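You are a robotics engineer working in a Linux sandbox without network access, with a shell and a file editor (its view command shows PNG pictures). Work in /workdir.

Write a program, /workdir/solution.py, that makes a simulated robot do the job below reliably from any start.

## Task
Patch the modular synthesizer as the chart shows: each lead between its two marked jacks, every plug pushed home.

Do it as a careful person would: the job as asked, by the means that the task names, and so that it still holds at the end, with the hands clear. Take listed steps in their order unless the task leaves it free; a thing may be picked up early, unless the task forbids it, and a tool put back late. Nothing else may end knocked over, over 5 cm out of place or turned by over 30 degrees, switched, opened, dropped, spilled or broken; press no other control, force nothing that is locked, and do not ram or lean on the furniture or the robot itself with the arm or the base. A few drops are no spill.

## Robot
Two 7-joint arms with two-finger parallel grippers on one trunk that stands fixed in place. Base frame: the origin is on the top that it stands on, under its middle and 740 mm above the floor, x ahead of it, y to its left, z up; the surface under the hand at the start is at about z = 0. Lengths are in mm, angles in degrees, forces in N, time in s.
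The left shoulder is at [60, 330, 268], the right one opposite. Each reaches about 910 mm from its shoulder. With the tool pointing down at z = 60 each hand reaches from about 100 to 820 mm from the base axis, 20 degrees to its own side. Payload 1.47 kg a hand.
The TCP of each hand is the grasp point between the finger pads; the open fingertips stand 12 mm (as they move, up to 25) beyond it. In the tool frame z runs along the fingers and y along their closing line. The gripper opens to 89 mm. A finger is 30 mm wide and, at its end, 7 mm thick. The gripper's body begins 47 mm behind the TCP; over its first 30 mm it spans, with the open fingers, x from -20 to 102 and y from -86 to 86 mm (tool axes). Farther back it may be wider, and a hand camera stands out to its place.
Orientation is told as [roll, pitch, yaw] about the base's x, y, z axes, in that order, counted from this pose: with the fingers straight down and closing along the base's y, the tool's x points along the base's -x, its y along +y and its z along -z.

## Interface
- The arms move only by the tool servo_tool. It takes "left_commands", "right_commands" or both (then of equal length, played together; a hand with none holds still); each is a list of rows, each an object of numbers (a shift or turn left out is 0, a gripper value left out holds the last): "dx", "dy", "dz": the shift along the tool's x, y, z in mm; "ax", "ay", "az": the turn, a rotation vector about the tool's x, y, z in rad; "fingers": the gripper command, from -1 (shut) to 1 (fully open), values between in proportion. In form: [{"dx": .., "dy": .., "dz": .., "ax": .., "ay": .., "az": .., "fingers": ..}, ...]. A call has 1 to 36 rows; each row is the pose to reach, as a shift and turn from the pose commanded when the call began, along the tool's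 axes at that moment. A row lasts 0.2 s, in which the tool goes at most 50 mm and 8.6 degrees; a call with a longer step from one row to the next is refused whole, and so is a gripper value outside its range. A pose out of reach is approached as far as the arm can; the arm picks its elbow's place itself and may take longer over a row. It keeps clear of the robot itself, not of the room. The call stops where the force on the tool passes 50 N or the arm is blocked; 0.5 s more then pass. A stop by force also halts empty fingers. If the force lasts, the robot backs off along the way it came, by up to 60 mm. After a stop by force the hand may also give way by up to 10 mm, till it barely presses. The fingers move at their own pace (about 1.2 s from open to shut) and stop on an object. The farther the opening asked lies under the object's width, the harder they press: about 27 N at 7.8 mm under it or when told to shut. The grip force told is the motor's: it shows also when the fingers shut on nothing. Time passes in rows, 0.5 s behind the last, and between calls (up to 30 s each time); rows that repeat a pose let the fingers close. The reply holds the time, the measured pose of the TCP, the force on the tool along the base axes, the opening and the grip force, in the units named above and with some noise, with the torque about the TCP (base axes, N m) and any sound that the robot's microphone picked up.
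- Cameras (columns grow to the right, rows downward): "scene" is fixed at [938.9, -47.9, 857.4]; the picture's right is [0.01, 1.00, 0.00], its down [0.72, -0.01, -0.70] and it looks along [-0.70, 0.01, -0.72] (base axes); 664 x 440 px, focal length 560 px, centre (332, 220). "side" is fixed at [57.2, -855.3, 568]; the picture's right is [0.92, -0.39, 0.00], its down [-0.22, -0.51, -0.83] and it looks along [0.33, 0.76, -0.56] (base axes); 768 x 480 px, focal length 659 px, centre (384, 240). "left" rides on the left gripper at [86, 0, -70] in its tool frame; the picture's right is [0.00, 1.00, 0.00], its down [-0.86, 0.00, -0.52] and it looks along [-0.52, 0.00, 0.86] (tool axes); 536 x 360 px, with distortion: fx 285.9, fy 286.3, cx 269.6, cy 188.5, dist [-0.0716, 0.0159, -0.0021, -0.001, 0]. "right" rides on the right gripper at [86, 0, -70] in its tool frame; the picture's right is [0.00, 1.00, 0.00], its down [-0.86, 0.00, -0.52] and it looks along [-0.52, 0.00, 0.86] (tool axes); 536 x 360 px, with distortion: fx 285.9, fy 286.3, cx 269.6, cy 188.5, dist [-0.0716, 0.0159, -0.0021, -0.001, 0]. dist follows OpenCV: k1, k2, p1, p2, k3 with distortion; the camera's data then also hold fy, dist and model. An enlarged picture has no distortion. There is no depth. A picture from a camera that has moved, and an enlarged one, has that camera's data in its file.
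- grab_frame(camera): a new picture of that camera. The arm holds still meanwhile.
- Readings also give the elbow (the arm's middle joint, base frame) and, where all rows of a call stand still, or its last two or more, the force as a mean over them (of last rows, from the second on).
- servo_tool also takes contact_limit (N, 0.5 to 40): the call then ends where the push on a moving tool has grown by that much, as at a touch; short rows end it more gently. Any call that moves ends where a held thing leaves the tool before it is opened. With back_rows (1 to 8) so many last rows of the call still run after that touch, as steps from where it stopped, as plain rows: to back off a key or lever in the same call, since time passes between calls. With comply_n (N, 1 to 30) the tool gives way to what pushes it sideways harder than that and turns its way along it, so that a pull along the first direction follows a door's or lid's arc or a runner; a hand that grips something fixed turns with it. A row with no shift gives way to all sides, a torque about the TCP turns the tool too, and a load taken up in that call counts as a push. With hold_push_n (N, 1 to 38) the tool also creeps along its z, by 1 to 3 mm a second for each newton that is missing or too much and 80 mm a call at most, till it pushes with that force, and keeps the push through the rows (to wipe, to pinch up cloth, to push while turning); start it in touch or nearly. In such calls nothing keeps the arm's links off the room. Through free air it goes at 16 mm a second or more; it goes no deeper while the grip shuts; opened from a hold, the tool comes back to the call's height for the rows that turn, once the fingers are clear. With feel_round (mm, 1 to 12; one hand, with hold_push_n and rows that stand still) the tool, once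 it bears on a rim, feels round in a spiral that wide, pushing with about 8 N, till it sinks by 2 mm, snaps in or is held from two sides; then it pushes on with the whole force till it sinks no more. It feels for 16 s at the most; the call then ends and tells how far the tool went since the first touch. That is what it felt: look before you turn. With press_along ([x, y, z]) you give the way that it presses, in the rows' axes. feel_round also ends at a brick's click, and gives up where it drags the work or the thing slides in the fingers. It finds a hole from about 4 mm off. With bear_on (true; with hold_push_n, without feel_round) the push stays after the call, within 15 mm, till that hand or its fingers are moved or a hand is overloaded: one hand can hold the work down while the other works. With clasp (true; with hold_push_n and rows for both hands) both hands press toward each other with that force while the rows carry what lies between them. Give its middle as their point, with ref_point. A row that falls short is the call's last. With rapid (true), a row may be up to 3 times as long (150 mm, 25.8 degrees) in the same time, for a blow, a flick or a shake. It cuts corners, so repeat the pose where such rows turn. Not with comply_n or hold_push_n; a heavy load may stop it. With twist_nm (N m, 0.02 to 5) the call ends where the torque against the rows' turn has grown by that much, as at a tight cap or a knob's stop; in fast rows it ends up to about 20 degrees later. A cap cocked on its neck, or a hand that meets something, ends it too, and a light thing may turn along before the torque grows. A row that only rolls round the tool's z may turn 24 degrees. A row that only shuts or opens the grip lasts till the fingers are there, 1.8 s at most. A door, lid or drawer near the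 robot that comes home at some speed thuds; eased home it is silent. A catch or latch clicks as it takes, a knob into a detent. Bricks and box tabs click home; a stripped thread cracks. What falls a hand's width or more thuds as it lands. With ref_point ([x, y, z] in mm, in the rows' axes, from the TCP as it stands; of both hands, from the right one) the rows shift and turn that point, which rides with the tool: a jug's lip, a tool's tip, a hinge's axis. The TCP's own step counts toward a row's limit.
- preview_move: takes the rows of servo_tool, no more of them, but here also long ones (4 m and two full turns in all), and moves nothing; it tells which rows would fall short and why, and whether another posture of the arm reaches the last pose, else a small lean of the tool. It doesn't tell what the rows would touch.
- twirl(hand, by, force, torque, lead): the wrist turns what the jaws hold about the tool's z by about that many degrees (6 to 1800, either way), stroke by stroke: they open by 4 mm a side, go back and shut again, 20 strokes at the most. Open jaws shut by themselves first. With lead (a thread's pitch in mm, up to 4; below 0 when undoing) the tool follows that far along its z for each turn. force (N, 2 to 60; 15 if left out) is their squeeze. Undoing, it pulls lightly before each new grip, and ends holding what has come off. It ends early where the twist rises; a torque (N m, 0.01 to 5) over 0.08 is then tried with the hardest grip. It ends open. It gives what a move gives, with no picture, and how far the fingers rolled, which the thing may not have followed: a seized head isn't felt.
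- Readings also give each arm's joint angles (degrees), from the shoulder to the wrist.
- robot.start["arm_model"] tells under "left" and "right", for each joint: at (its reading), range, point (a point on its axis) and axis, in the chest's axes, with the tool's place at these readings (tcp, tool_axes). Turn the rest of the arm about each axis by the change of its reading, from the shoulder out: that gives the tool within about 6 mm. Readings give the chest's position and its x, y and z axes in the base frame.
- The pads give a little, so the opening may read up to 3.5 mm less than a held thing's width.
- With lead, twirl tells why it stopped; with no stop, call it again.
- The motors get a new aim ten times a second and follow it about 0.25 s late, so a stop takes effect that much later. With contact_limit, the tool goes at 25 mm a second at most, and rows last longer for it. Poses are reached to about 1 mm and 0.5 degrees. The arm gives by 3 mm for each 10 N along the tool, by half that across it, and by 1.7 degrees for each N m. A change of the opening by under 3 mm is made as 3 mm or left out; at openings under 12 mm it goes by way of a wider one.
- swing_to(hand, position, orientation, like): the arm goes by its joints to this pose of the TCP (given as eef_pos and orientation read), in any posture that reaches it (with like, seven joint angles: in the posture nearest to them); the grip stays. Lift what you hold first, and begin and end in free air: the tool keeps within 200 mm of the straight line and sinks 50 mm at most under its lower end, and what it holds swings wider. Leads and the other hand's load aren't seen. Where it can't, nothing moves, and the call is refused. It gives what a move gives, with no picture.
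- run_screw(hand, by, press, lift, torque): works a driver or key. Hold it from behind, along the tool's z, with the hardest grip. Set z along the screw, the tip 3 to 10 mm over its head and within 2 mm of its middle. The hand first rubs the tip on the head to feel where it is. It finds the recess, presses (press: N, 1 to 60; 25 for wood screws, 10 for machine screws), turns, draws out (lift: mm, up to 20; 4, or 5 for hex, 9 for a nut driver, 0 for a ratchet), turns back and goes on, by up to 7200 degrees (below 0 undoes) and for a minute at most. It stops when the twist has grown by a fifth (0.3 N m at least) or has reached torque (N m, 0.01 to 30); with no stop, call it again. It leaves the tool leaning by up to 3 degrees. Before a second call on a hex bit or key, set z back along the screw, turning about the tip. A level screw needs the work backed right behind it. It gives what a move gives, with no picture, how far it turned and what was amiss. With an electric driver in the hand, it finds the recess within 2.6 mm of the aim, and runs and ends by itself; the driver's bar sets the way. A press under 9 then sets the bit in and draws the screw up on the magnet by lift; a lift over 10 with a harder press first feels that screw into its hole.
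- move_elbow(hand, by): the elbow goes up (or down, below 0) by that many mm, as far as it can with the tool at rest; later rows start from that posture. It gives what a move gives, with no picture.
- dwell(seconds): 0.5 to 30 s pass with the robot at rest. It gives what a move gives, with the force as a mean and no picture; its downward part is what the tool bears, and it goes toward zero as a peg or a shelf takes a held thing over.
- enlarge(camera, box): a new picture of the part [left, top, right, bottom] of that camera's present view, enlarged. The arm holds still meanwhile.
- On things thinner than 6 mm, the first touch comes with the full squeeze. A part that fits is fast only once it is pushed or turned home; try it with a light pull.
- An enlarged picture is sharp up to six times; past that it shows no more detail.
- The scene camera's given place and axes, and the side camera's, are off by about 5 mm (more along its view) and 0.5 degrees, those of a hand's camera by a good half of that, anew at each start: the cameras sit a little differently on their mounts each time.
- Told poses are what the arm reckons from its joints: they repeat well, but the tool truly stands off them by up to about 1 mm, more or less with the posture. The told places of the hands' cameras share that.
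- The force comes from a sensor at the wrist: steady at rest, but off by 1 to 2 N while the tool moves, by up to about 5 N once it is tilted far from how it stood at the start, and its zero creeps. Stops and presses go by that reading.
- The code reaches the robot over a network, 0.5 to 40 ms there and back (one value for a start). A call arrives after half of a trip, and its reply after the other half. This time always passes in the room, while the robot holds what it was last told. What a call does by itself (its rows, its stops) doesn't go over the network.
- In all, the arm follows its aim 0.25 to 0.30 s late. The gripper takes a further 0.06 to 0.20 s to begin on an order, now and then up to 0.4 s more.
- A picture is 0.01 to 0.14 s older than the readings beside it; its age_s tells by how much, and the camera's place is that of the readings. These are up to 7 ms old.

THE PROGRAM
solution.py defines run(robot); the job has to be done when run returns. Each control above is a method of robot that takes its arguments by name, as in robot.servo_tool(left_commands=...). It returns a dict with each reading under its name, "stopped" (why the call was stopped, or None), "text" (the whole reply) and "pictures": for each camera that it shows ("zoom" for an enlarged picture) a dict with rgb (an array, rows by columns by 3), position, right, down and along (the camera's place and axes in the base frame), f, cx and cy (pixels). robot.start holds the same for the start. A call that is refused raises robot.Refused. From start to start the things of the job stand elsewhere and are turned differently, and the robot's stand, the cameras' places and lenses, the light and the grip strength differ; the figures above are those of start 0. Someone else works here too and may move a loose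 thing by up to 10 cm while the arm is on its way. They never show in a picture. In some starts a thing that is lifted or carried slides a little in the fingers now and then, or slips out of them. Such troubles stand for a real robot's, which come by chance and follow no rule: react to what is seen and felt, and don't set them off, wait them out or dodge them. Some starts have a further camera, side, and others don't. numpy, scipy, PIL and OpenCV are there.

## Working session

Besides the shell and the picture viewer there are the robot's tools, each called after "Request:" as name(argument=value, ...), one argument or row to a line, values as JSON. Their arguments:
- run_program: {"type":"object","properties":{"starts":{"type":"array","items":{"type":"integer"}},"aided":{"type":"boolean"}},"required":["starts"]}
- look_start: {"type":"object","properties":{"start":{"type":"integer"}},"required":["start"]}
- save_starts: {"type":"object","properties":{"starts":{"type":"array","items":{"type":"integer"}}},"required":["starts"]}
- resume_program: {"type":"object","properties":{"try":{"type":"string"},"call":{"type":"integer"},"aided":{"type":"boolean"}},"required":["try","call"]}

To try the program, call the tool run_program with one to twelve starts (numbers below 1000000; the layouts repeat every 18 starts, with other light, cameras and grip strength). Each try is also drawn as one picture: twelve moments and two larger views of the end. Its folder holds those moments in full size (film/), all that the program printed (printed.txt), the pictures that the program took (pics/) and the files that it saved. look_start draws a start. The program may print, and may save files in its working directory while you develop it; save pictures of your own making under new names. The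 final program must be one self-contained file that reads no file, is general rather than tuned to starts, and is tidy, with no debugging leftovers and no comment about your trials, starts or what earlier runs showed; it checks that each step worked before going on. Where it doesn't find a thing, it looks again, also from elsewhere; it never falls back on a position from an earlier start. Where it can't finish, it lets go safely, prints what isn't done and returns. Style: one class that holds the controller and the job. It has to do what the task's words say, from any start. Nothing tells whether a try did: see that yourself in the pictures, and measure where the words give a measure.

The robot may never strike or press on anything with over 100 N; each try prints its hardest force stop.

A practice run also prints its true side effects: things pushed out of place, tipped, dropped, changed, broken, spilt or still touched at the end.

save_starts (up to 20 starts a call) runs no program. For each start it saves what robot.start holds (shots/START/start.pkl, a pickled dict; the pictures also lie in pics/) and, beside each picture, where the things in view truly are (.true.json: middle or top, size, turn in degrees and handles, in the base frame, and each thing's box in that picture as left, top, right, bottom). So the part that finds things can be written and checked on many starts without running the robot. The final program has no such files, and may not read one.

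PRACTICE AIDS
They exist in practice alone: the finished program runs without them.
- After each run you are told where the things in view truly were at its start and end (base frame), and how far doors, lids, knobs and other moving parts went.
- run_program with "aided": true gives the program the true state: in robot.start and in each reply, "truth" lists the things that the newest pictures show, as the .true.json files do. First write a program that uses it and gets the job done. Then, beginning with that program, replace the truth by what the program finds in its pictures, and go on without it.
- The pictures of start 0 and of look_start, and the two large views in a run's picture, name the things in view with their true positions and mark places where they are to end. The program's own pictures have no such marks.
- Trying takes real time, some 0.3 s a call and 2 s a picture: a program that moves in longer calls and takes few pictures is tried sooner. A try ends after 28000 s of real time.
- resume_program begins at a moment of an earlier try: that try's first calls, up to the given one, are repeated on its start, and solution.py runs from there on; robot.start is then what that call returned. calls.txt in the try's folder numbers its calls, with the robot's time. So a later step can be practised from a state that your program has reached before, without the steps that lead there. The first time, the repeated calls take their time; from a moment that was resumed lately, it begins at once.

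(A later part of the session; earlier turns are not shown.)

```bash
cd /workdir && cat src/20_motion.py src/30_see.py
```

```text
    # ---------------------------------------------------------------- motion

    def call(self, control, **arguments):
        reply = getattr(self.robot, control)(**arguments)
        if "left_eef_pos" in reply:
            self.state = reply
        return reply

    def pose(self, hand):
        axes = Rotation.from_euler("xyz", self.state[hand + "_orientation"], degrees=True).as_matrix()
        return np.array(self.state[hand + "_eef_pos"], float), axes @ TOOL_DOWN

    def joints(self, hand):
        return np.radians(self.state[hand + "_joint angles"])

    def width(self, hand):
        return self.state[hand + "_grip_width"]

    def force(self, hand):
        return np.array(self.state[hand + "_wrist_force"], float)

    def grip(self, hand, width):
        """Set the opening; 0 shuts the fingers with full force."""
        self.call("servo_tool", **{hand + "_commands": [{"fingers": float(width / 44.5 - 1)}]})

    def follow(self, hand, poses, limit=None, step=20.0):
        """Move the tool along straight lines through poses.  False if it was stopped or fell short."""
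        dense, (last_place, last_axes) = [], self.aim[hand]
        for place, axes in poses:
            spin = Rotation.from_matrix(last_axes.T @ axes).as_rotvec()
            count = int(max(np.linalg.norm(place - last_place) / step, np.linalg.norm(spin) / 0.1)) + 1
            dense += [(last_place + (place - last_place) * part,
                       last_axes @ Rotation.from_rotvec(spin * part).as_matrix())
                      for part in np.arange(1, count + 1) / count]
            last_place, last_axes = place, axes
        while dense:
            batch, dense = dense[:30], dense[30:]
            origin, frame = self.aim[hand]
            rows = [dict(zip(("dx", "dy", "dz", "ax", "ay", "az"),
                             np.r_[(place - origin) @ frame,
                                   Rotation.from_matrix(frame.T @ axes).as_rotvec()].tolist()))
                    for place, axes in batch]
            options = {"contact_limit": float(limit)} if limit else {}
            reply = self.call("servo_tool", **{hand + "_commands": rows}, **options)
            self.aim[hand] = batch[-1]
            short = np.linalg.norm(self.pose(hand)[0] - batch[-1][0]) - 0.35 * np.linalg.norm(self.force(hand))
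            if reply["stopped"] or short > 4:
                self.aim[hand] = self.pose(hand)
                return False
        return True

    def shift(self, hand, offset, limit=None, step=20.0):
        place, axes = self.aim[hand]
        return self.follow(hand, [(place + offset, axes)], limit, step)

    def swing(self, hand, joints, pose):
        """Go by the joints to a posture.  False if that is refused or stopped."""
        orientation = Rotation.from_matrix(pose[1] @ TOOL_DOWN).as_euler("xyz", degrees=True)
        try:
            reply = self.call("swing_to", hand=hand, position=pose[0].tolist(),
                              orientation=orientation.tolist(), like=np.degrees(joints).tolist())
        except self.robot.Refused:
            return False
        arrived = not reply["stopped"] and np.linalg.norm(self.pose(hand)[0] - pose[0]) < 4
        self.aim[hand] = pose if arrived else self.pose(hand)
        return arrived

    def route(self, hand, start, goal, balls, world, leash=None):
        """Four postures from start to goal that keep clear of things, or None.

        The two in between are improved by sampling.  A leash (point in the tool, anchor, length)
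        keeps the cord of a carried plug slack.
        """
        parts = np.linspace(0, 3, 37)
        blend = np.maximum(0, 1 - np.abs(parts[:, None] - np.arange(4)))
        end_gaps = self.gaps(hand, np.array([start, goal]), balls, world)[0]
        least = np.minimum(0, end_gaps.min(0))
        wanted = np.minimum(25, end_gaps.min(0) + 60 * np.minimum(parts, 3 - parts)[:, None])
        limits = self.arm[hand].limits + np.radians([6, -6])

        def judge(vias):
            knots = np.concatenate([np.tile(start, (len(vias), 1, 1)), vias, np.tile(goal, (len(vias), 1, 1))], 1)
            joints = (blend @ knots).reshape(-1, 7)
            gaps, press = self.gaps(hand, joints, balls, world)
            gaps = gaps.reshape(len(vias), len(parts), -1)
            tcp, tool = self.chain(hand, joints)[:2]
            stride = np.linalg.norm(np.diff(tcp.reshape(len(vias), -1, 3), axis=1), axis=2)
            hit = np.maximum(least - gaps, 0).max((1, 2))
            near = np.maximum(wanted - gaps, 0).max(2)
            if leash:
                stretch = np.linalg.norm(tcp + tool @ leash[0] - leash[1], axis=1).reshape(len(vias), -1)
                near = near + np.maximum(stretch - np.maximum(leash[2], stretch[:, [0, -1]].max(1)[:, None]), 0)
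            trouble = near + 0.5 * press.reshape(len(vias), -1)
            cost = (20 * hit + np.sum((trouble[:, 1:] + trouble[:, :-1]) * (stride + 5), 1) / 100
                    + stride.sum(1) / 40 + 4 * np.linalg.norm(np.diff(knots, axis=1), axis=2).sum(1))
            return cost, hit, trouble.max(1)

        straight = start + (goal - start) * np.array([[1 / 3], [2 / 3]])
        cost, hit, trouble = judge(straight[None])
        if hit[0] == 0 and trouble[0] < 1:
            return np.array([start, *straight, goal])
        ends = self.chain(hand, np.array([start, goal]))[0]
        bends = np.array([[x, 0, z] for x in (0, -80, 80) for z in (0, 60, 130, 220)], float)
        places = np.concatenate([ends[0] + (ends[1] - ends[0]) * np.array([[part], [1 - part]]) + bends[:, None]
                                 for part in (0.1, 1 / 3)])
        vias = self.solve(hand, places.reshape(-1, 3), None, np.tile(straight, (len(places), 1)), False, 8)[0]
        vias = np.r_[straight[None], vias.reshape(-1, 2, 7)]
        for spread in (0.2, 0.2, 0.15, 0.12, 0.1, 0.07, 0.05, 0.04):
            best = vias[np.argsort(judge(vias)[0])[:4]]
            noise = self.random.normal(0, spread, (28, 2, 7)) * (self.random.random((28, 2, 7)) < 0.4)
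            vias = np.clip(np.r_[best, np.tile(best, (7, 1, 1)) + noise], limits[:, 0], limits[:, 1])
        cost, hit, _ = judge(vias)
        return np.array([start, *vias[cost.argmin()], goal]) if hit[cost.argmin()] < 1 else None

    def travel(self, hand, goal, pose, spare=None, leash=None):
        """Take the hand to a posture; where it may brush a cord it goes slowly and stops at a pull."""
        balls = self.tool_balls(self.width(hand), self.held[hand])
        world = self.obstacles(hand, spare)
        knots = self.route(hand, self.joints(hand), goal, balls, world, leash)
        if knots is None:
            return False
        if np.allclose(np.diff(knots, 2, axis=0), 0):
            knots = knots[[0, -1]]
        for first, last in zip(knots, knots[1:]):
            ends = self.chain(hand, np.array([first, last]))[0]
            pieces = int(max(np.abs(last - first).max() / 2.2, np.linalg.norm(ends[1] - ends[0]) / 250)) + 1
            for piece in range(pieces):
                joints = first + (last - first) * np.linspace(piece, piece + 1, 13)[:, None] / pieces
                poses = list(zip(*self.chain(hand, joints)[:2]))
                if np.allclose(joints[-1], goal):
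                    poses[-1] = pose
                brushing = self.gaps(hand, joints, balls, world)[1].max() > 0
                if not self.leg(hand, joints, poses, brushing):
                    return False
        return True

    def leg(self, hand, joints, poses, brushing):
        """One piece of a route, by the joints in free air and by guarded rows among cords."""
        if not brushing:
            if self.swing(hand, joints[-1], poses[-1]):
                return True
            if np.abs(self.joints(hand) - joints[0]).max() > 0.3:
                return False
        for i in (4, 8, 12):
            if not self.follow(hand, poses[i - 3:i + 1], limit=7) and self.state["stopped"]:
                return False
            astray = np.linalg.norm(self.pose(hand)[0] - poses[i][0]) > 4
            if astray or np.abs(self.joints(hand) - joints[i]).max() > 0.35:
                if not self.swing(hand, joints[i], poses[i]) and astray:
                    return False
        return True

    def reach(self, hand, poses):
        """Take the hand to the first of these poses that it can get to."""
        balls = self.tool_balls(self.width(hand), self.held[hand])
        for pose in poses:
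            joints = self.postures(hand, [pose])[1]
            if not len(joints):
                continue
            joints = joints[self.gaps(hand, joints, balls, self.obstacles(hand))[0].min(1) > 5]
            cost = self.strain(hand, joints) + 0.5 * np.abs(joints - self.joints(hand)).max(1, initial=0)
            if any(self.travel(hand, joints[i], pose) for i in np.argsort(cost)[:2]):
                return True
        return False

    def viewpoint(self, lens, target, spin=0.0):
        """The tool pose with its camera at lens, looking at target; spin turns it about the vertical."""
        along = self.unit(np.asarray(target, float) - lens)
        right = self.unit(np.cross(self.heading(spin), along))
        axes = Rotation.from_matrix(np.c_[right, np.cross(along, right), along] @ LENS_AXES).as_matrix()
        return lens - axes @ LENS, axes

    # ---------------------------------------------------------------- pictures

    def look(self, hand, points=None):
        """A picture from the hand's camera, enlarged around points if these are given."""
        if points is None:
            picture = self.call("grab_frame", camera=hand)["pictures"][hand]
        else:
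            pixels = self.project(self.whole_view(hand), points)
            size = np.array(self.robot.start["pictures"][hand]["rgb"].shape[1::-1], float)
            half = size / 2 * np.clip(np.max(np.ptp(pixels, axis=0) / size), 1 / 6, 1)
            middle = np.clip((pixels.min(0) + pixels.max(0)) / 2, half, size - half)
            box = np.r_[middle - half, middle + half].round().astype(int).tolist()
            picture = self.call("enlarge", camera=hand, box=box)["pictures"]["zoom"]
        return self.view(hand, picture, np.array([picture[key] for key in ("right", "down", "along")]),
                         np.array(picture["position"]))

    def whole_view(self, hand):
        """The camera as it stands now, without a new picture."""
        place, axes = self.pose(hand)
        return self.view(hand, self.robot.start["pictures"][hand], LENS_AXES @ axes.T, place + axes @ LENS)

    def view(self, hand, picture, axes, place):
        return Record(hand=hand, rgb=picture["rgb"], told_place=place, told_axes=axes, width=self.width(hand),
                      focus=np.array([picture["f"], picture.get("fy", picture["f"])]), maps={},
                      centre=np.array([picture["cx"], picture["cy"]]), dist=picture.get("dist"))

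    def camera(self, view):
        """Place and axes of a view's camera, corrected for the way it sits on its mount."""
        mount = self.mount[view.hand]
        return (view.told_place + mount[:3] @ view.told_axes,
                Rotation.from_rotvec(mount[3:]).as_matrix() @ view.told_axes)

    def project(self, view, points):
        """Pixels of points; those far outside the lens's field come out far outside the picture."""
        place, axes = self.camera(view)
        local = (points - place) @ axes.T
        depth = np.maximum(local[..., 2], 1e-3)
        x, y = np.clip(local[..., 0] / depth, -1.6, 1.6), np.clip(local[..., 1] / depth, -1.6, 1.6)
        if view.dist is not None:
            k1, k2, p1, p2, k3 = view.dist
            square = x * x + y * y
            scale = 1 + square * (k1 + square * (k2 + square * k3))
            x, y = (x * scale + 2 * p1 * x * y + p2 * (square + 2 * x * x),
                    y * scale + 2 * p2 * x * y + p1 * (square + 2 * y * y))
        return np.stack([x, y], -1) * view.focus + view.centre

    def rays(self, view, pixels):
        matrix = np.array([[view.focus[0], 0, view.centre[0]], [0, view.focus[1], view.centre[1]], [0, 0, 1]])
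        flat = cv2.undistortPoints(np.array(pixels, float).reshape(-1, 1, 2), matrix, view.dist)[:, 0]
        return self.unit(np.c_[flat, np.ones(len(flat))] @ self.camera(view)[1])

    def sample(self, view, name, points):
        """Values of one of a view's maps at points in space; nan where they are out of sight."""
        pixels = self.project(view, points)
        return map_coordinates(self.layer(view, name), [pixels[..., 1], pixels[..., 0]], order=1, cval=np.nan)

    @staticmethod
    def chroma(rgb):
        """Log ratios of red and of blue to green."""
        red, green, blue = np.log(rgb + 8.0).transpose(2, 0, 1)
        return np.array([red - green, blue - green], np.float32)

    def layer(self, view, name):
        """A map of a picture: log brightness ('light'), edge strength, or how much it is of a colour."""
        if not view.maps:
            rgb = cv2.GaussianBlur(view.rgb.astype(np.float32), (0, 0), 0.6)
            warm, cold = self.chroma(rgb) - self.grey[view.hand]
            tints = {"red": (warm + np.minimum(cold, -0.2 * cold) - 0.22) / 0.4,
                     "blue": np.maximum(np.minimum((-warm - 0.09) / 0.17, (cold + 0.4 * warm) / 0.15),
                                        (cold - 2 * np.maximum(warm, 0) - 0.85) / 0.3),
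                     "yellow": (-cold - np.abs(warm - 0.1) - 0.17) / 0.35,
                     "green": np.minimum((-warm - 0.1) / 0.25, (-cold - 0.4 * warm) / 0.2)}
            view.maps = {colour: np.clip(tint, 0, 1) for colour, tint in tints.items()}
            view.maps["any"] = np.max(list(view.maps.values()), 0)
            view.maps["light"] = np.log(rgb.mean(2) + 8)
            view.maps["edge"] = np.sum(np.square(np.gradient(rgb, axis=(0, 1))), (0, 3))
            if view.width > 20:
                hidden = self.finger_mask(view)
                for layer in view.maps.values():
                    layer[hidden] = np.nan
        return view.maps[name]

    def finger_mask(self, view):
        """The pixels that the view's own fingers cover."""
        mask = np.zeros(view.rgb.shape[:2], np.uint8)
        axes = view.told_axes.T @ LENS_AXES
        y = view.width / 2
        tip = 25 - 13 * (view.width / 89) ** 4
        blocks = (((-15, 15), (y + 0.5, y + 7), (tip - 40, tip)), ((-8, 8), (y + 7, y + 14), (tip - 45, tip - 7)),
                  ((-14, 14), (y + 3, y + 21), (tip - 62, tip - 40)), ((-8, 8), (y + 14, y + 52), (tip - 72, tip - 50)))
        for block in blocks:
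            corners = np.stack(np.meshgrid(*block), -1).reshape(-1, 3)
            for side in (-1, 1):
                pixels = self.project(view, view.told_place + (corners * [1, side, 1] - LENS) @ axes.T)
                cv2.fillConvexPoly(mask, cv2.convexHull(pixels.round().astype(np.int32)), 1)
        return mask > 0

    # ---------------------------------------------------------------- the synthesizer and the chart

    def ring_contrast(self, view, centres):
        """How well each point stands in the middle of a jack's dark washer on the light panel."""
        spokes = self.heading(np.arange(0, 360, 22.5))
        around = centres[..., None, :]
        contrast = (self.sample(view, "light", around + (WASHER + 2.5) * spokes)
                    - self.sample(view, "light", around + (WASHER - 1.2) * spokes))
        return np.sort(np.nan_to_num(contrast, nan=-1), -1)[..., 3]

    def find_panel(self, view):
        """The panel's pose (x, y, z, yaw) from the pattern of its jacks, or None."""
        step = 2.0
        xs, ys = np.arange(60, 560, step), np.arange(-500, 500, step)
        grid = np.stack(np.meshgrid(xs, ys, [PANEL_HEIGHT], indexing="ij"), -1)[:, :, 0]
        rings = maximum_filter(np.clip(self.ring_contrast(view, grid), 0, 0.25), 5)
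        best, pose = 1.5, None
        for yaw in np.arange(-60, 60.1, 1.5):
            offsets = np.rint(LAYOUT @ self.turn("z", yaw).T / step).astype(int)
            score = cv2.blur(sum(np.roll(rings, -offset[:2], (0, 1)) for offset in offsets), (3, 3))
            if score.max() > best:
                best, pose = score.max(), np.r_[grid[np.unravel_index(score.argmax(), score.shape)], yaw]
        return pose

    def find_jacks(self, view, span):
        """The jacks that a view shows within span of their expected places, as (index, pixel)."""
        steps = np.arange(-span, span + 0.1, 1.0)
        nearby = np.stack(np.meshgrid(steps, steps, [0]), -1).reshape(-1, 3)
        spokes = self.heading(np.arange(0, 360, 11.25))
        radii = WASHER + np.arange(-1.5, 2.1, 0.1)
        design = np.c_[spokes[:, :2], np.ones(len(spokes))]
        found = []
        for index, centre in enumerate(self.on_panel(LAYOUT, view.hand)):
            contrast = self.ring_contrast(view, centre + nearby)
            if contrast.max() < 0.1:
                continue
            centre = centre + nearby[contrast.argmax()]
            for _ in range(3):
                light = np.exp(self.sample(view, "light", centre + radii[:, None, None] * spokes))
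                rise = np.nan_to_num(np.gradient(light, axis=0)).clip(0) ** 3
                edge = radii @ rise / (rise.sum(0) + 1e-9)
                fit = np.linalg.lstsq(design, edge, rcond=None)[0]
                centre = centre + [fit[0], fit[1], 0]
            if np.std(edge - design @ fit) < 0.3 and abs(fit[2] - WASHER) < 0.8:
                found.append((index, self.project(view, centre)))
        return found

    def adjust(self, hand, views):
        """Fit the camera's mount and the panel's pose to the jacks in views.  True if that fits well."""
        for span in (8, 3):
            sightings = [(view, *map(np.array, zip(*found))) for view in views
                         if (found := self.find_jacks(view, span))]
            if sum(len(indices) >= 4 for _, indices, _ in sightings) < 3:
                return False

            def misfit(values):
                self.mount[hand], self.panel[hand] = values[:6] * [1, 1, 1, 0.01, 0.01, 0.01], values[6:]
                jacks = self.on_panel(LAYOUT, hand)
                errors = [(self.project(view, jacks[indices]) - pixels).ravel() for view, indices, pixels in sightings]
                return np.r_[np.concatenate(errors), values[:6] * [0.1, 0.1, 0.1, 0.5, 0.5, 0.5]]

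            start = np.r_[self.mount[hand] * [1, 1, 1, 100, 100, 100], self.panel[hand]]
            errors = misfit(least_squares(misfit, start, loss="soft_l1", f_scale=0.4).x)
        return np.median(np.abs(errors)) < 0.5

    def chart_frame(self, chart):
        """Rows: across the chart to the left, up its face, and into it."""
        return (self.turn("z", chart[2]) @ self.turn("y", CHART_LEAN))[:, [1, 2, 0]].T

    def on_chart(self, chart, local):
        return np.array([chart[0], chart[1], 0]) + np.asarray(local, float) @ self.chart_frame(chart)[:2]

    def read_chart(self, views):
        """Find the chart by its coloured marks and read which jacks each lead joins.  True if it is clear."""
        marks = np.r_[CHART_KEYS, CHART_MARKS]
        spot = np.array([[0, 0], [5, 0], [-5, 0], [0, 5], [0, -5]])

        def tint(name, points):
            values = np.array([self.sample(view, name, points) for view in views])
            return np.nansum(values, 0) / np.maximum(np.isfinite(values).sum(0), 1)

        chart = np.r_[self.on_panel([200, 0, 0])[:2], np.mean(list(self.panel.values()), 0)[3]]
        for span, step, swing, spots in ((160, 8, 3.0, spot[:1]), (8, 2, 0.5, spot), (3, 1, 0.25, spot)):
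            steps = np.arange(-span, span + 0.1, step)
            shifts = np.stack(np.meshgrid(steps, steps, [0]), -1).reshape(-1, 3)
            best = -1
            for yaw in chart[2] + swing * np.arange(-8, 9):
                points = self.on_chart([*chart[:2], yaw], marks[:, None] + spots) + shifts[:, None, None]
                score = tint("any", points).mean(2).sum(1)
                if score.max() > best:
                    best, found = score.max(), np.r_[chart[:2] + shifts[score.argmax(), :2], yaw]
            chart = found
        points = self.on_chart(chart, CHART_MARKS[:, None] + spot)
        patch = {colour: [jack for jack, value in zip(JACKS, tint(colour, points).mean(1)) if value > 0.55]
                 for colour in COLOURS}
        if best < 8 or any(len(jacks) != 2 for jacks in patch.values()):
            return False
        self.chart, self.patch = chart, patch
        return True

    def park(self, hand):
        """Raise the hand over its own side of the table, looking down at it."""
        lenses = [np.array([x, SIDE[hand] * y, z]) for z in (490.0, 540.0) for y in (440, 500) for x in (340, 390)]
        return self.reach(hand, [self.viewpoint(lens, lens * [1, 0.9, 0], 90 * SIDE[hand]) for lens in lenses])

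    def look_from(self, hand, station):
        """A picture from a station (lens, target, spin), which is told for the left hand; or None."""
        lens, target = self.on_panel(np.array(station[:2]) * [1, SIDE[hand], 1])
        shifts = np.array([[0, 0, 0], [40, 0, 0], [-40, 0, 0], [0, 0, 50]])
        poses = [self.viewpoint(lens + shift, target, SIDE[hand] * station[2]) for shift in shifts]
        return self.look(hand) if self.reach(hand, poses) else None

    def calibrate(self, hand):
        """Look at the panel from several sides, to learn its pose and the camera's mount."""
        for x, y in ((250, 20), (250, 200), (350, -100), (200, -200)):
            if self.panel:
                break
            lens = np.array([x, SIDE[hand] * y, 440.0])
            if self.reach(hand, [self.viewpoint(lens, lens * [1, 1, 0] + [50, 0, 0], 15 * SIDE[hand])]):
                pose = self.find_panel(self.look(hand))
                if pose is not None:
                    self.panel[hand] = pose
        if not self.panel:
            return False
        self.panel[hand] = np.mean(list(self.panel.values()), 0)
        views = []
        for count, station in enumerate(PANEL_STATIONS, 1):
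            view = self.look_from(hand, station)
            views += [view] if view else []
            if count >= 6 and self.adjust(hand, views) and (self.patch or self.read_chart(views)):
                return True
        return False
```

```bash
cd /workdir && cat src/40_plug.py
```

```text
    # ---------------------------------------------------------------- cords and plugs

    def sight(self, view, name, points):
        """Like sample, with nan also where the synthesizer's case is in the way."""
        local, lens = self.to_panel(points), self.to_panel(self.camera(view)[0])
        below = np.minimum(local[..., 2:], 0)
        top = local + (lens - local) * below / (below - max(lens[2], 1))
        hidden = (local[..., 2] < -3) & (np.abs(top[..., :2]) < CASE).all(-1)
        return np.where(hidden, np.nan, self.sample(view, name, points))

    def trace(self, views, colour):
        """Points of a lead, and how thick it is there.

        Each pixel of its colour is followed to the height at which the other views show that colour too.
        """
        heights = np.arange(3.0, 310, 3.5)
        points, thickness = [], []
        shapes = [self.lead_shape(view, colour) for view in views]
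        for view, (depth, ridge) in zip(views, shapes):
            view.maps["lead"] = cv2.GaussianBlur(1.0 * (depth > 0), (0, 0), 1.0) + 0 * self.layer(view, colour)
            view.maps["ridge"] = ridge
        for view, (depth, ridge) in zip(views, shapes):
            rows, columns = np.nonzero((depth > 0) & (ridge > 0.8 * maximum_filter(ridge, 3)))
            if not len(rows):
                continue
            chosen = self.random.permutation(len(rows))[:800]
            rows, columns = rows[chosen], columns[chosen]
            lens, rays = self.camera(view)[0], self.rays(view, np.c_[columns, rows])
            ranges = (heights - lens[2]) / np.minimum(rays[:, 2:], -0.1)
            line = lens + rays[:, None] * ranges[..., None]
            seen = np.array([self.sight(other, "lead", line) for other in views])
            votes = np.nansum(np.minimum(seen * 6, 1.7) - 0.7, 0) + 0.4 * (heights < 12)
            ray, height = np.nonzero(votes > np.maximum(2.35, votes.max(1, keepdims=True) - 0.3))
            centred = np.zeros(votes.shape)
            centred[ray, height] = np.nansum([self.sample(other, "ridge", line[ray, height]) for other in views], 0)
            best, sure = (np.arange(len(rows)), centred.argmax(1)), centred.max(1) > 0
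            points += list(line[best][sure])
            thickness += list((depth[rows, columns] * ranges[best] / view.focus[0])[sure])
        points, thickness = np.reshape(points, (-1, 3)), np.array(thickness)
        on_chart = (points - self.on_chart(self.chart, [0, 0])) @ self.chart_frame(self.chart).T
        keep = (np.abs(on_chart[:, 0]) > CHART_SIZE[0] / 2) | (on_chart[:, 2] < -30)
        keep &= cKDTree(points).query_ball_point(points, 9, return_length=True) > 4
        return points[keep], thickness[keep]

    def lead_shape(self, view, colour):
        """How deep each pixel lies within a slim patch of a colour, and a map that peaks along its middle."""
        tint = np.nan_to_num(self.layer(view, colour))
        ground = cv2.medianBlur((255 * tint).astype(np.uint8), 31) / 255
        tint = cv2.GaussianBlur(tint, (0, 0), 0.7) - 3 * maximum_filter(ground, 9)
        patches, count = label(tint > 0.27, np.ones((3, 3)))
        real = np.bincount(patches.ravel(), np.maximum(tint - 0.3, 0).ravel(), count + 1) > 4
        solid = cv2.morphologyEx((real[patches] & (patches > 0)).astype(np.uint8), cv2.MORPH_CLOSE, np.ones((3, 3)))
        depth = distance_transform_edt(solid)
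        return depth, cv2.GaussianBlur(depth + solid * tint, (0, 0), 1.0)

    def plug_score(self, views, colour, middles, axes):
        """From 0 to 1, how well the views show plugs with these barrel middles and axes."""
        s, radius, across = np.array(PLUG_INSIDE + PLUG_OUTSIDE, float).T[..., None]
        values = []
        for view in views:
            side = self.unit(np.cross(axes, self.camera(view)[0] - middles))[:, None]
            points = (middles[:, None] + (MIDDLE - s) * axes[:, None] + across * side
                      + np.sqrt(np.maximum(radius ** 2 - across ** 2, 0)) * np.cross(side, axes[:, None]))
            values.append(self.sight(view, colour, points))
        count = np.isfinite(values).sum(0)
        mean = np.nansum(values, 0) / np.maximum(count, min(2, len(views)))
        mean[:, len(PLUG_INSIDE):] += 0.2 * (count[:, len(PLUG_INSIDE):] == 0)
        return mean[:, :len(PLUG_INSIDE)].mean(1) - mean[:, len(PLUG_INSIDE):].mean(1)

    def match_plug(self, views, colour, middle, axis, spread, swing, normal=None):
        """The plug that the views show best near a guess, kept in the plane of a normal if one is given."""
        plane = np.eye(3) - (0 if normal is None else np.outer(normal, normal))
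        middles, axes = middle[None], axis[None]
        for scale, count in ((1, 2500), (0.4, 600), (0.2, 300), (0.1, 300), (0.05, 300)):
            parents = self.random.integers(len(middles), size=count)
            noise = scale * self.random.normal(size=(2, count, 3)) @ plane
            middles = np.r_[middles, middles[parents] + spread * noise[0]]
            axes = np.r_[axes, self.unit(axes[parents] + swing * noise[1])]
            score = self.plug_score(views, colour, middles, axes)
            stray = 0.01 * (np.linalg.norm(middles - middle, axis=1) / spread + np.linalg.norm(axes - axis, axis=1) / swing)
            best = np.argsort(stray - score)[:10]
            middles, axes, score = middles[best], axes[best], score[best]
        middle, axis = middles[:5].mean(0), self.unit(axes[:5].mean(0))
        return Record(colour=colour, tip=middle + MIDDLE * axis, axis=axis, score=score[0])

    def find_plugs(self, views, colour, points, thickness):
        """The plugs at the thick places of a traced lead, the clearest first."""
        plugs = []
        points = points[np.argsort(-thickness)[:np.sum(thickness > 5.5)]]
        for _ in range(6):
            if not len(points):
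                break
            near = np.linalg.norm((points - points[0]) * [1, 1, 0.4], axis=1) < 18
            middle = np.median(points[near], 0)
            plug = self.match_plug(views, colour, middle, UP, 4, 50)
            if middle[2] < 25:
                level = np.r_[middle[:2], self.floor(views[0].hand) + RADIUS]
                lying = self.match_plug(views, colour, level, self.heading(180), 5, 50, UP)
                plug = lying if lying.score > plug.score - 0.05 else plug
            if plug.score > 0.6:
                plugs.append(plug)
                near |= self.beside(points, plug) < 14
            points = points[~near]
        plugs.sort(key=lambda plug: -plug.score)
        return [plug for i, plug in enumerate(plugs)
                if all(self.beside(np.array([plug.tip - MIDDLE * plug.axis]), other)[0] > 12 for other in plugs[:i])]

    def beside(self, points, plug):
        """How far points lie from a plug's body, seen from above."""
        ends = (plug.tip - np.array([[COLLAR], [TAIL]]) * plug.axis) * [1, 1, 0]
        return self.rod_distance(points * [1, 1, 0], ends[:1], ends[1:])[:, 0]

    def plug_edges(self, view, tip, axis):
        """Points on a plug's outline, on its barrel's front edge and on its ring, with the ways across and along."""
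        offset = self.camera(view)[0] - tip
        offset = offset - (offset @ axis) * axis
        rim = np.arccos(RADIUS / max(np.linalg.norm(offset), 20))
        s = np.r_[np.tile(np.linspace(41, 65, 7), 2), np.full(13, BARREL), np.full(5, RING)][:, None]
        angles = np.r_[np.repeat([-rim, rim], 7), np.linspace(-1.05, 1.05, 13), np.linspace(-0.6, 0.6, 5)][:, None]
        normals = np.cos(angles) * self.unit(offset) + np.sin(angles) * np.cross(axis, self.unit(offset))
        points = tip - s * axis + np.where(s < COLLAR, PIN_RADIUS, RADIUS) * normals
        return points, np.where(s > BARREL, normals, axis), np.where(s > BARREL, axis, np.cross(axis, normals))

    def find_edges(self, view, plug, span):
        """For each of a plug's edge points, the normal of the plane in which the view sees it; 0 if it does not."""
        points, across, along = self.plug_edges(view, plug.tip, plug.axis)
        steps = np.arange(-span, span, 0.05)

        def profile(name, shift=0.0):
            return self.sample(view, name, points[:, None] + (steps + shift)[:, None] * across[:, None])

        fall = np.nan_to_num(profile(plug.colour, -0.7) - profile(plug.colour, 0.7))
        dark = np.nan_to_num(np.minimum(profile("light", -1.7), profile("light", 1.7)) - profile("light"))
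        ring = (np.arange(len(points)) >= len(points) - 5)[:, None]
        response = np.where(ring, dark, fall).clip(0)
        peak = steps[uniform_filter1d(response, 21).argmax(1)]
        near = np.abs(steps - peak[:, None]) < np.where(ring, 1.5, 0.7)
        weights = near * np.where(ring, response, np.nan_to_num(profile("edge")) ** 2)
        found = points + (weights @ steps / (weights.sum(1) + 1e-9))[:, None] * across
        return self.unit(np.cross(found - self.camera(view)[0], along)) * (response.max(1, keepdims=True) > 0.3)

    def fit_plug(self, views, plug, normal=None):
        """A matched plug fitted to its edges in enlarged views; its share of edges that fit is noted."""
        guess = plug
        pivots = np.linalg.svd(guess.axis[None])[2][1:]
        lenses = [self.camera(view)[0] for view in views]

        def moved(values):
            axis = self.unit(guess.axis + values[3:] @ pivots / 30)
            return guess.tip + values[:3] + BARREL * (axis - guess.axis), axis

        def misfit(values):
            tip, axis = moved(values)
            errors = [np.sum((self.plug_edges(view, tip, axis)[0] - lens) * planes, 1)
                      for view, lens, planes in zip(views, lenses, sightings)]
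            return np.r_[np.ravel(errors), 0.01 * values, 0 if normal is None else 30 * axis @ normal]

        values = np.zeros(5)
        for span in (6.0, 3.0, 1.5):
            sightings = [self.find_edges(view, plug, span) for view in views]
            values = least_squares(misfit, values, loss="soft_l1", f_scale=0.1, max_nfev=25).x
            plug = Record(**{**vars(guess), **dict(zip(("tip", "axis"), moved(values)))})
        errors = misfit(values)[:-6].reshape(len(views), -1)
        good = (np.abs(errors) < 0.5) & (errors != 0)
        plug.outline, plug.front, plug.ring = (part.mean() for part in np.split(good, [14, 27], axis=1))
        return plug

    def survey(self, hand):
        """Look over the hand's side of the table; map the cords and find the plugs that lie about."""
        views = [view for station in TABLE_STATIONS if (view := self.look_from(hand, station))]
        self.study(views)
        return views

    def study(self, views):
        self.loose = []
        stubs = np.reshape([self.mouth(jack) for jack in self.seated], (-1, 3))
        for colour in COLOURS:
            points, thickness = self.trace(views, colour)
            self.cords[colour] = points[np.unique(points // 3, axis=0, return_index=True)[1]]
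            free = self.rod_distance(points, stubs, stubs + 70 * UP).min(1, initial=99) > 16
            if self.open_jacks(colour):
                plugs = self.find_plugs(views, colour, points[free], thickness[free])
                self.loose += plugs[:len(self.open_jacks(colour))]

    def open_jacks(self, colour):
        return [jack for jack in self.patch[colour] if jack not in self.seated]

    def inspect(self, hand, plug, spread, swing, normal=None):
        """Look closely at a plug near where it is expected.  Gives it as it is seen, or None."""
        corners = np.r_[np.eye(3), -np.eye(3)] * (12 + spread)
        view = self.look(hand, np.concatenate([plug.tip - s * plug.axis + corners for s in (5, CONE)]))
        seen = self.match_plug([view], plug.colour, plug.tip - MIDDLE * plug.axis, plug.axis, spread, swing, normal)
        if seen.score < 0.5:
            return None
        seen = self.fit_plug([view], seen, normal)
        return seen if seen.front > 0.5 and max(seen.ring, seen.outline) > 0.5 else None
```

```bash
cd /workdir && cat src/50_plan.py src/60_act.py dev_tail.py exp.py off.py
```

```text
    # ---------------------------------------------------------------- planning

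    @staticmethod
    def hold(slant):
        """A plug in the tool frame, as it sits when the fingers' rear corners take it off the table."""
        sin, cos = np.sin(np.radians(slant)), np.cos(np.radians(slant))
        axis, normal = np.array([sin, 0, cos]), np.array([cos, 0, -sin])
        return Record(tip=np.array([-12.5, 0, 22]) + 3 * normal + (52 + 0.18 * slant) * axis, axis=axis)

    def tool_pose(self, held, tip, axis, side):
        """The tool pose that brings a held plug to a tip and axis, with the hand toward a side of it."""
        side = self.unit(side - (side @ axis) * axis)
        normal = self.unit(np.cross([0, 1, 0], held.axis))
        axes = np.c_[axis, side, np.cross(axis, side)] @ np.array([held.axis, normal, np.cross(held.axis, normal)])
        return tip - axes @ held.tip, axes

    def rate(self, hand, poses, balls, world, ways):
        """Postures for tool poses that are come to along ways, as (index of the pose, joints, cost)."""
        place, axes = (np.array(part) for part in zip(*poses))
        parts = np.linspace(0, 1, 4)[:, None, None, None]
        centres = place[:, None] + balls[:, :3] @ axes.transpose(0, 2, 1) + parts * ways[:, None]
        gaps = (self.room(centres, world) - balls[:, 3]).min(0)
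        press = self.cord_press(centres, balls[:, 3], world).max(0)
        tips = balls[:, 3] < 10
        cost = (0.3 * np.maximum(4 - gaps[:, ~tips].min(1), 0) + 0.6 * press[:, tips].max(1)
                + 0.06 * press[:, ~tips].max(1))
        clear = np.flatnonzero((gaps[:, tips].min(1) > -0.5) & (gaps[:, ~tips].min(1) > -1))
        owner, joints = self.postures(hand, [poses[i] for i in clear])
        if not len(owner):
            return []
        owner = clear[owner]
        raised, exact = self.solve(hand, place[owner] + ways[owner], axes[owner], joints, False, 8)
        gaps = self.gaps(hand, joints, balls, world)[0]
        clear = exact & (gaps[:, len(balls):].min(1) > 0) & (gaps.min(1) > -2)
        cost = cost[owner] + np.maximum(self.strain(hand, joints), self.strain(hand, raised))
        return list(zip(owner[clear], raised[clear], cost[clear]))

    def grasps(self, hand, plug):
        """The ways to take a plug, each with the posture that hovers over it."""
        if abs(plug.axis[2]) > 0.7:
            sides = self.heading(np.arange(0, 360, 30.0))
        else:
            across = self.unit(np.cross(plug.axis, UP))
            sides = [np.cross(across, plug.axis) + roll * across for roll in (0, -0.15, 0.15, -0.5, 0.5)]
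        options = [(slant, self.unit(side - (side @ plug.axis) * plug.axis)) for slant in SLANTS for side in sides]
        poses = [self.tool_pose(self.hold(slant), plug.tip, plug.axis, side) for slant, side in options]
        ways = np.array([1.5 * HOVER * side for _, side in options])
        rated = self.rate(hand, poses, self.hand_balls(OPENING), self.obstacles(hand, plug), ways)
        return [Record(plug=plug, slant=options[i][0], side=options[i][1], joints=joints,
                       pose=(poses[i][0] + ways[i], poses[i][1]), cost=cost + 3 * abs(poses[i][1][2, 1]))
                for i, joints, cost in rated]

    def insertions(self, hand, held, jack, world):
        """The ways to put a held plug into a jack, each with the posture that hovers over it."""
        sides = self.heading(np.arange(0, 360, 12.0))
        poses = [self.tool_pose(held, self.mouth(jack, hand) - COLLAR * UP, -UP, side) for side in sides]
        balls = self.tool_balls(2 * RADIUS + 6, held)[:-6]
        way = (COLLAR + HOVER) * UP
        rated = self.rate(hand, poses, balls, world, np.tile(way, (len(poses), 1)))
        return [Record(jack=jack, side=sides[i], joints=joints, pose=(poses[i][0] + way, poses[i][1]), cost=cost)
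                for i, joints, cost in rated]

    @staticmethod
    def effort(start, goal):
        """The cost of carrying a plug between two postures; much turning twists its cord."""
        return 0.25 * np.sum((goal - start) ** 2, -1)

    def next_jack(self, colour, plug):
        """A lead goes first into its nearer jack, so that its other plug stays beside the case."""
        return min(self.open_jacks(colour), key=lambda jack: abs(self.to_panel(plug.tip)[1] - JACKS[jack][1]))

    def burden(self, colour):
        """How far another unfinished lead stands above this one where the two cross."""
        mine, rise = self.cords[colour], 0.0
        for other in COLOURS:
            theirs = self.cords[other]
            if other != colour and self.open_jacks(other):
                near = np.linalg.norm(mine[:, None, :2] - theirs[:, :2], axis=2)
                if np.sum(near < 7) > 3:
                    near = near < 15
                    rise = max(rise, np.median(theirs[near.any(0), 2]) - np.median(mine[near.any(1), 2]))
        return rise

    def plan(self, hand):
        """The best grasp with which this hand can put one of the loose plugs into its jack, or None."""
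        best, known = None, {}
        for plug in self.loose:
            colour, jack = plug.colour, self.next_jack(plug.colour, plug)
            if SIDE[hand] * self.to_panel(plug.tip)[1] < -120:
                continue
            begun = len(self.open_jacks(colour)) == 1
            front = min(JACKS[name][0] for name in self.patch[colour]) < -30
            order = -8 * begun + 2.5 * front + 2 * min(self.burden(colour), 3) + 8 * (1 - plug.score)
            world = self.obstacles(hand, plug)
            world.cords = cKDTree(np.concatenate([np.full((1, 3), -1000.0)]
                                                 + [self.cords[other] for other in COLOURS if other != colour]))
            for grasp in self.grasps(hand, plug):
                if (jack, grasp.slant) not in known:
                    known[jack, grasp.slant] = self.insertions(hand, self.hold(grasp.slant), jack, world)
                ends = [way.cost + self.effort(grasp.joints, way.joints) for way in known[jack, grasp.slant]]
                tried = sum(np.linalg.norm(plug.tip - tip) < 20 and 1 + (slant == grasp.slant) for tip, slant in self.tried)
                grasp.jack, grasp.hand = jack, hand
                grasp.cost += order + min(ends, default=np.inf) + 2 * tried + ((grasp.slant - 47) / 16) ** 2
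                if grasp.cost < (best.cost if best else np.inf):
                    best = grasp
        return best

    # ---------------------------------------------------------------- taking and plugging

    def take(self, grasp):
        """Take a plug.  True if it is in the hand, measured and lifted."""
        hand, plug, held = grasp.hand, grasp.plug, self.hold(grasp.slant)
        self.tried.append((plug.tip, grasp.slant))
        if not self.travel(hand, grasp.joints, grasp.pose, plug):
            return False
        for height, spread in ((24, 8), (0, 5), (0, 3), (0, 3)):
            plug = self.inspect(hand, plug, spread, 0.15)
            if plug is None:
                return self.withdraw(hand, grasp.side)
            place, axes = self.tool_pose(held, plug.tip, plug.axis, grasp.side)
            if np.linalg.norm(place - self.pose(hand)[0]) < 2:
                break
            if not self.follow(hand, [(place + height * grasp.side, axes)], limit=4, step=4):
                if np.linalg.norm(place - self.pose(hand)[0]) > 3:
                    return self.withdraw(hand, grasp.side)
                self.shift(hand, grasp.side)
                break
        self.grip(hand, 0)
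        self.held[hand] = Record(colour=plug.colour, tip=held.tip, axis=held.axis)
        if abs(self.width(hand) - 2 * RADIUS) < 1.5:
            self.loose = [other for other in self.loose if other is not grasp.plug]
            self.cords[plug.colour] = np.zeros((0, 3))
            if self.shift(hand, 60 * grasp.side, limit=10) and self.measure(hand):
                return True
        self.let_go(hand)
        return False

    def withdraw(self, hand, way):
        self.shift(hand, 50 * way, limit=8)
        return False

    def let_go(self, hand):
        """Lower what the hand holds until it touches, open the fingers and draw back."""
        if self.width(hand) > 3:
            self.shift(hand, -80 * UP, limit=4, step=4)
        self.grip(hand, OPENING)
        self.held[hand] = None
        self.withdraw(hand, UP)

    def measure(self, hand):
        """See how the plug sits in the fingers.  False if it is not there any more."""
        held, (place, axes) = self.held[hand], self.pose(hand)
        if self.width(hand) < 12:
            return False
        guess = Record(colour=held.colour, tip=place + axes @ held.tip, axis=axes @ held.axis)
        for spread, swing in ((3, 0.1), (10, 0.4)):
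            seen = self.inspect(hand, guess, spread, swing, axes[:, 1])
            if seen and seen.ring > 0.5:
                held.tip, held.axis = (seen.tip - place) @ axes, seen.axis @ axes
                return True
        return False

    def carry(self, hand, jack):
        """Bring the held plug upright over its jack.  Gives the side on which the hand stands, or None."""
        anchors = [self.mouth(other, hand) + 90 * UP for other in self.patch[self.held[hand].colour] if other != jack
                   and other in self.seated]
        for _ in range(3):
            held = self.held[hand]
            leash = (held.tip - 120 * held.axis, anchors[0], CORD - 130) if anchors else None
            ways = self.insertions(hand, held, jack, self.obstacles(hand))
            ways.sort(key=lambda way: way.cost + self.effort(self.joints(hand), way.joints))
            for way in ways[:3]:
                before = self.state
                arrived = self.travel(hand, way.joints, way.pose, leash=leash)
                if self.state is not before:
                    break
            else:
                return None
            tip, axis = held.tip, held.axis
            if not self.measure(hand):
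                return None
            if arrived and np.linalg.norm(held.tip - tip) < 3 and self.angle(held.axis, axis) < 3:
                return way.side
        return None

    def depth(self, hand, mouth):
        """How deep the held plug's tip stands under the mouth of a jack."""
        place, axes = self.pose(hand)
        return mouth[2] - (place + axes @ self.held[hand].tip)[2]

    def enter(self, hand, mouth, side):
        """Find the jack's hole with the plug's tip.  True if the tip is well inside."""
        across = np.cross(UP, side)
        for out, over in ((0, 0), (2, 0), (-2, 0), (0, 2), (0, -2), (4, 0), (-4, 0)):
            place, axes = self.tool_pose(self.held[hand], mouth + out * side + over * across, -UP, side)
            if not self.follow(hand, [(place + 4 * UP, axes)], limit=6):
                return False
            self.shift(hand, -12 * UP, limit=5, step=1.2)
            if self.depth(hand, mouth) > 4:
                return True
            self.shift(hand, 7 * UP)
            if not self.measure(hand):
                return False
        return False

    def push(self, hand, mouth, zero, force):
        """Press the held plug down in steps, giving way sideways, until it bears that force."""
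        for _ in range(16):
            load = self.force(hand) - zero
            depth = self.depth(hand, mouth)
            if load[2] > force or depth > COLLAR + 3.5:
                break
            step = np.clip(COLLAR - 16 - depth, 0, 8) + np.clip((force + 4 - load[2]) / 6, 1, 4)
            self.follow(hand, [(self.aim[hand][0] + 0.12 * load * [1, 1, 0] - step * UP, self.aim[hand][1])], step=3)
        self.shift(hand, 0.2 * (self.force(hand) - zero))

    def plug_in(self, hand, jack):
        """Carry the held plug to its jack, push it home and leave it there.  True if it is in."""
        side = self.carry(hand, jack)
        if side is not None:
            mouth, zero = self.mouth(jack, hand), self.force(hand)
            self.look(hand, mouth + 16 * self.heading(np.arange(0, 360, 45.0)))
            if self.enter(hand, mouth, side):
                self.push(hand, mouth, zero, 32)
                self.look(hand, mouth + np.r_[np.eye(3), -np.eye(3)] * 25 + 10 * UP)
                self.seated[jack] = self.held[hand].colour
                self.release(hand, jack, side)
                return True
        self.let_go(hand)
        return False

    def release(self, hand, jack, side):
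        """Open the fingers and slide them off a seated plug."""
        self.grip(hand, 25)
        colour, self.held[hand] = self.seated[jack], None
        self.cords[colour] = self.mouth(jack, hand) + np.arange(20.0, 150, 5)[:, None] * UP
        self.shift(hand, 25 * side + 22 * UP, limit=6)
        self.grip(hand, OPENING)
        self.shift(hand, 45 * side + 20 * UP, limit=6)

    def work(self, hand):
        """Let one hand plug in what it can."""
        failures = 0
        while failures < 3:
            self.survey(hand)
            grasp = self.plan(hand)
            if grasp is None:
                break
            done = self.take(grasp) and self.plug_in(hand, grasp.jack)
            failures = 0 if done else failures + 1
        self.park(hand)


import pickle, time, copy
np.set_printoptions(precision=1, suppress=True, linewidth=250)
def P(p): return None if p is None else 'tip%s az%.0f el%.1f sc%.2f o%.1f f%.1f r%.1f'%(p.tip,np.degrees(np.arctan2(p.axis[1],p.axis[0])),np.degrees(np.arcsin(p.axis[2])),getattr(p,'score',0),getattr(p,'outline',0),getattr(p,'front',0),getattr(p,'ring',0))
class Dev(Patcher):
    def __init__(self, robot):
        self.n=0; self.out=open('trace.txt','w'); self.verbose=False
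        super().__init__(robot); self.log=[]; self.t0=time.time(); self.tag=''; self.shots=0
    def say(self,*a): print('[c%d %.0fs p%d]'%(self.n,self.state['t'],len(self.log)),*a,flush=True,file=self.out)
    def call(self, control, **a):
        self.n+=1
        try: r=super().call(control, **a)
        except self.robot.Refused as e:
            self.say('  REFUSED',control,str(e)[:200]); raise
        if r.get('stopped'): self.say('  stopped',control,r['stopped'][:110])
        known=('t:','left','right','chest','head','stopped')
        extra=[l for l in r['text'].split('\n') if l and not l.startswith(known) and control not in('grab_frame','enlarge')]
        if extra: self.say('  text',extra)
        if self.verbose and control=='servo_tool':
            h,m=self.verbose
            if self.held[h]:
                pl,ax=self.pose(h); self.say('    tip',pl+ax@self.held[h].tip-m,'F',self.force(h),'w',self.width(h))
        return r
    def look(self, hand, points=None):
        v=super().look(hand, points)
        d=dict(vars(v)); d['maps']={}; d['rgb']=cv2.imencode('.png',v.rgb)[1]
        self.log.append(dict(view=d,tag=self.tag,t=self.state['t'],pose=self.pose(hand),truth=self.state.get('truth'),held=copy.deepcopy(self.held[hand]),seated=dict(self.seated),n=self.n,arg=copy.deepcopy(getattr(self,'arg',None))))
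        return v
    def snap(self):
        cam='side' if 'side' in self.robot.start['pictures'] else 'scene'
        self.call('grab_frame',camera=cam)
    def survey(self,hand):
        self.tag='survey'; r=super().survey(hand); self.say('SURVEY',hand,len(r),[p.colour+' %s %.0f %.0f %.2f'%(p.tip.round(),np.degrees(np.arctan2(p.axis[1],p.axis[0])),np.degrees(np.arcsin(p.axis[2])),p.score) for p in self.loose]); self.dump(); return r
    def plan(self,hand):
        g=super().plan(hand)
        self.say('PLAN',g and (g.plug.colour,g.jack,g.plug.tip.round(),g.slant,g.side,np.degrees(g.joints).round(),round(g.cost,1)),'burden',[round(self.burden(c),1) for c in COLOURS]); return g
    def inspect(self,hand,plug,*a):
        self.tag='inspect'; self.arg=(plug,a); r=super().inspect(hand,plug,*a); self.tag='zoom'
        if self.held[hand] is None or r is None: self.say(' inspect',P(r))
        return r
    def measure(self,hand):
        r=super().measure(hand); h=self.held[hand]; self.say(' measure',r,h.tip,'slant %.1f'%np.degrees(np.arctan2(h.axis[0],h.axis[2])),'w',self.width(hand),'F',self.force(hand)); return r
    def take(self,g):
        r=super().take(g); self.say('TAKE',r); return r
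    def carry(self,hand,jack):
        r=super().carry(hand,jack); self.say('CARRY',None if r is None else np.degrees(np.arctan2(r[1],r[0]))%360,np.degrees(self.joints(hand)).round()); self.snap(); return r
    def enter(self,hand,mouth,side):
        self.verbose=(hand,mouth); r=super().enter(hand,mouth,side); self.verbose=False; self.say('ENTER',r); return r
    def push(self,hand,mouth,*a):
        self.verbose=(hand,mouth); r=super().push(hand,mouth,*a); self.verbose=False; return r
    def travel(self,hand,goal,pose,*a,**k):
        r=super().travel(hand,goal,pose,*a,**k)
        if not r: self.say('  travel failed',pose[0],np.degrees(goal).round(),'at',self.pose(hand)[0],np.degrees(self.joints(hand)).round())
        return r
    def release(self,*a):
        r=super().release(*a); self.snap(); return r
    def dump(self):
        pickle.dump(dict(log=self.log,mount=self.mount,panel=self.panel,chart=self.chart,patch=self.patch,seated=self.seated,grey=self.grey),open('log.pkl','wb'))
def run(robot):
    d=Dev(robot)
    try:
        for h in HANDS: d.grip(h,OPENING)
        d.park('left')
        for h in HANDS[::-1]:
            d.tag='cal'
            d.say('cal',h,d.calibrate(h),d.mount[h]*[1,1,1,57,57,57],d.panel.get(h),d.chart)
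            if h=='right': d.park(h)
        for h in HANDS: d.work(h)
        print(d.seated)
    finally: d.dump()
import glob,pickle,sys
exec(''.join(open(f).read() for f in sorted(glob.glob('/workdir/src/[0-8]*.py'))))
np.set_printoptions(precision=1, suppress=True, linewidth=200)
class Fake:
    class Refused(Exception): pass
    def __init__(s,n): s.start=pickle.load(open(f'/workdir/shots/{n%18}/start.pkl','rb'))
def load(run):
    D=pickle.load(open(glob.glob(f'/workdir/runs/{run}/log.pkl')[0],'rb')); n=int(glob.glob(f'/workdir/runs/{run}')[0].split('start')[1].split('_')[0])
    d=Patcher(Fake(n))
    for k in('mount','panel','chart','patch','grey'): setattr(d,k,D.get(k,getattr(d,k)))
    for e in D['log']:
        e['view']['rgb']=cv2.imdecode(e['view']['rgb'],1); e['view']=Record(**e['view'])
    return d,D['log']
def mont(ims,cols,f='/workdir/v/a.png',w=None,h=None):
    w=w or ims[0].shape[1]; h=h or ims[0].shape[0]
    ims=[cv2.resize(i,(w,h),interpolation=cv2.INTER_AREA) for i in ims]
    while len(ims)%cols: ims.append(0*ims[0])
    cv2.imwrite(f,np.vstack([np.hstack(ims[i:i+cols]) for i in range(0,len(ims),cols)])[...,::-1])
RGB=dict(zip(COLOURS,([255,0,0],[60,120,255],[255,255,0],[0,255,0])))
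def top(d,side=True):
    im=np.zeros((560,700,3),np.uint8)
    f=lambda p:np.stack([350-p[...,1]/2,330-p[...,0]/2],-1).astype(int)
    g=lambda p:np.stack([350-p[...,1]/2,540-p[...,2]/2],-1).astype(int)
    cv2.rectangle(im,tuple(f(d.on_panel([92,214,0])).tolist()),tuple(f(d.on_panel([-92,-214,0])).tolist()),(90,90,90))
    for c,P in d.cords.items():
        for q in (f(P),g(P)): im[q[:,1].clip(0,559),q[:,0].clip(0,699)]=RGB[c]
    for p in d.loose:
        for h in(f,g): cv2.line(im,tuple(h(p.tip).tolist()),tuple(h(p.tip-53*p.axis).tolist()),(255,255,255))
    return im
def cmp(p,truth):
    T=[t for t in truth if t['name']==p.colour+' patch plug']; c=p.tip-36*p.axis
    if not T: return 'no truth'
    t=min(T,key=lambda t:np.linalg.norm(c-t['centre']))
    az=np.degrees(np.arctan2(p.axis[1],p.axis[0]))
    return '%s %.2f d%s az%.0f dyaw%.0f el%.0f(%s)'%(p.colour,p.score,c-t['centre'],az,(az+90-t['yaw']+90)%180-90,np.degrees(np.arcsin(p.axis[2])),t.get('tilt'))
```

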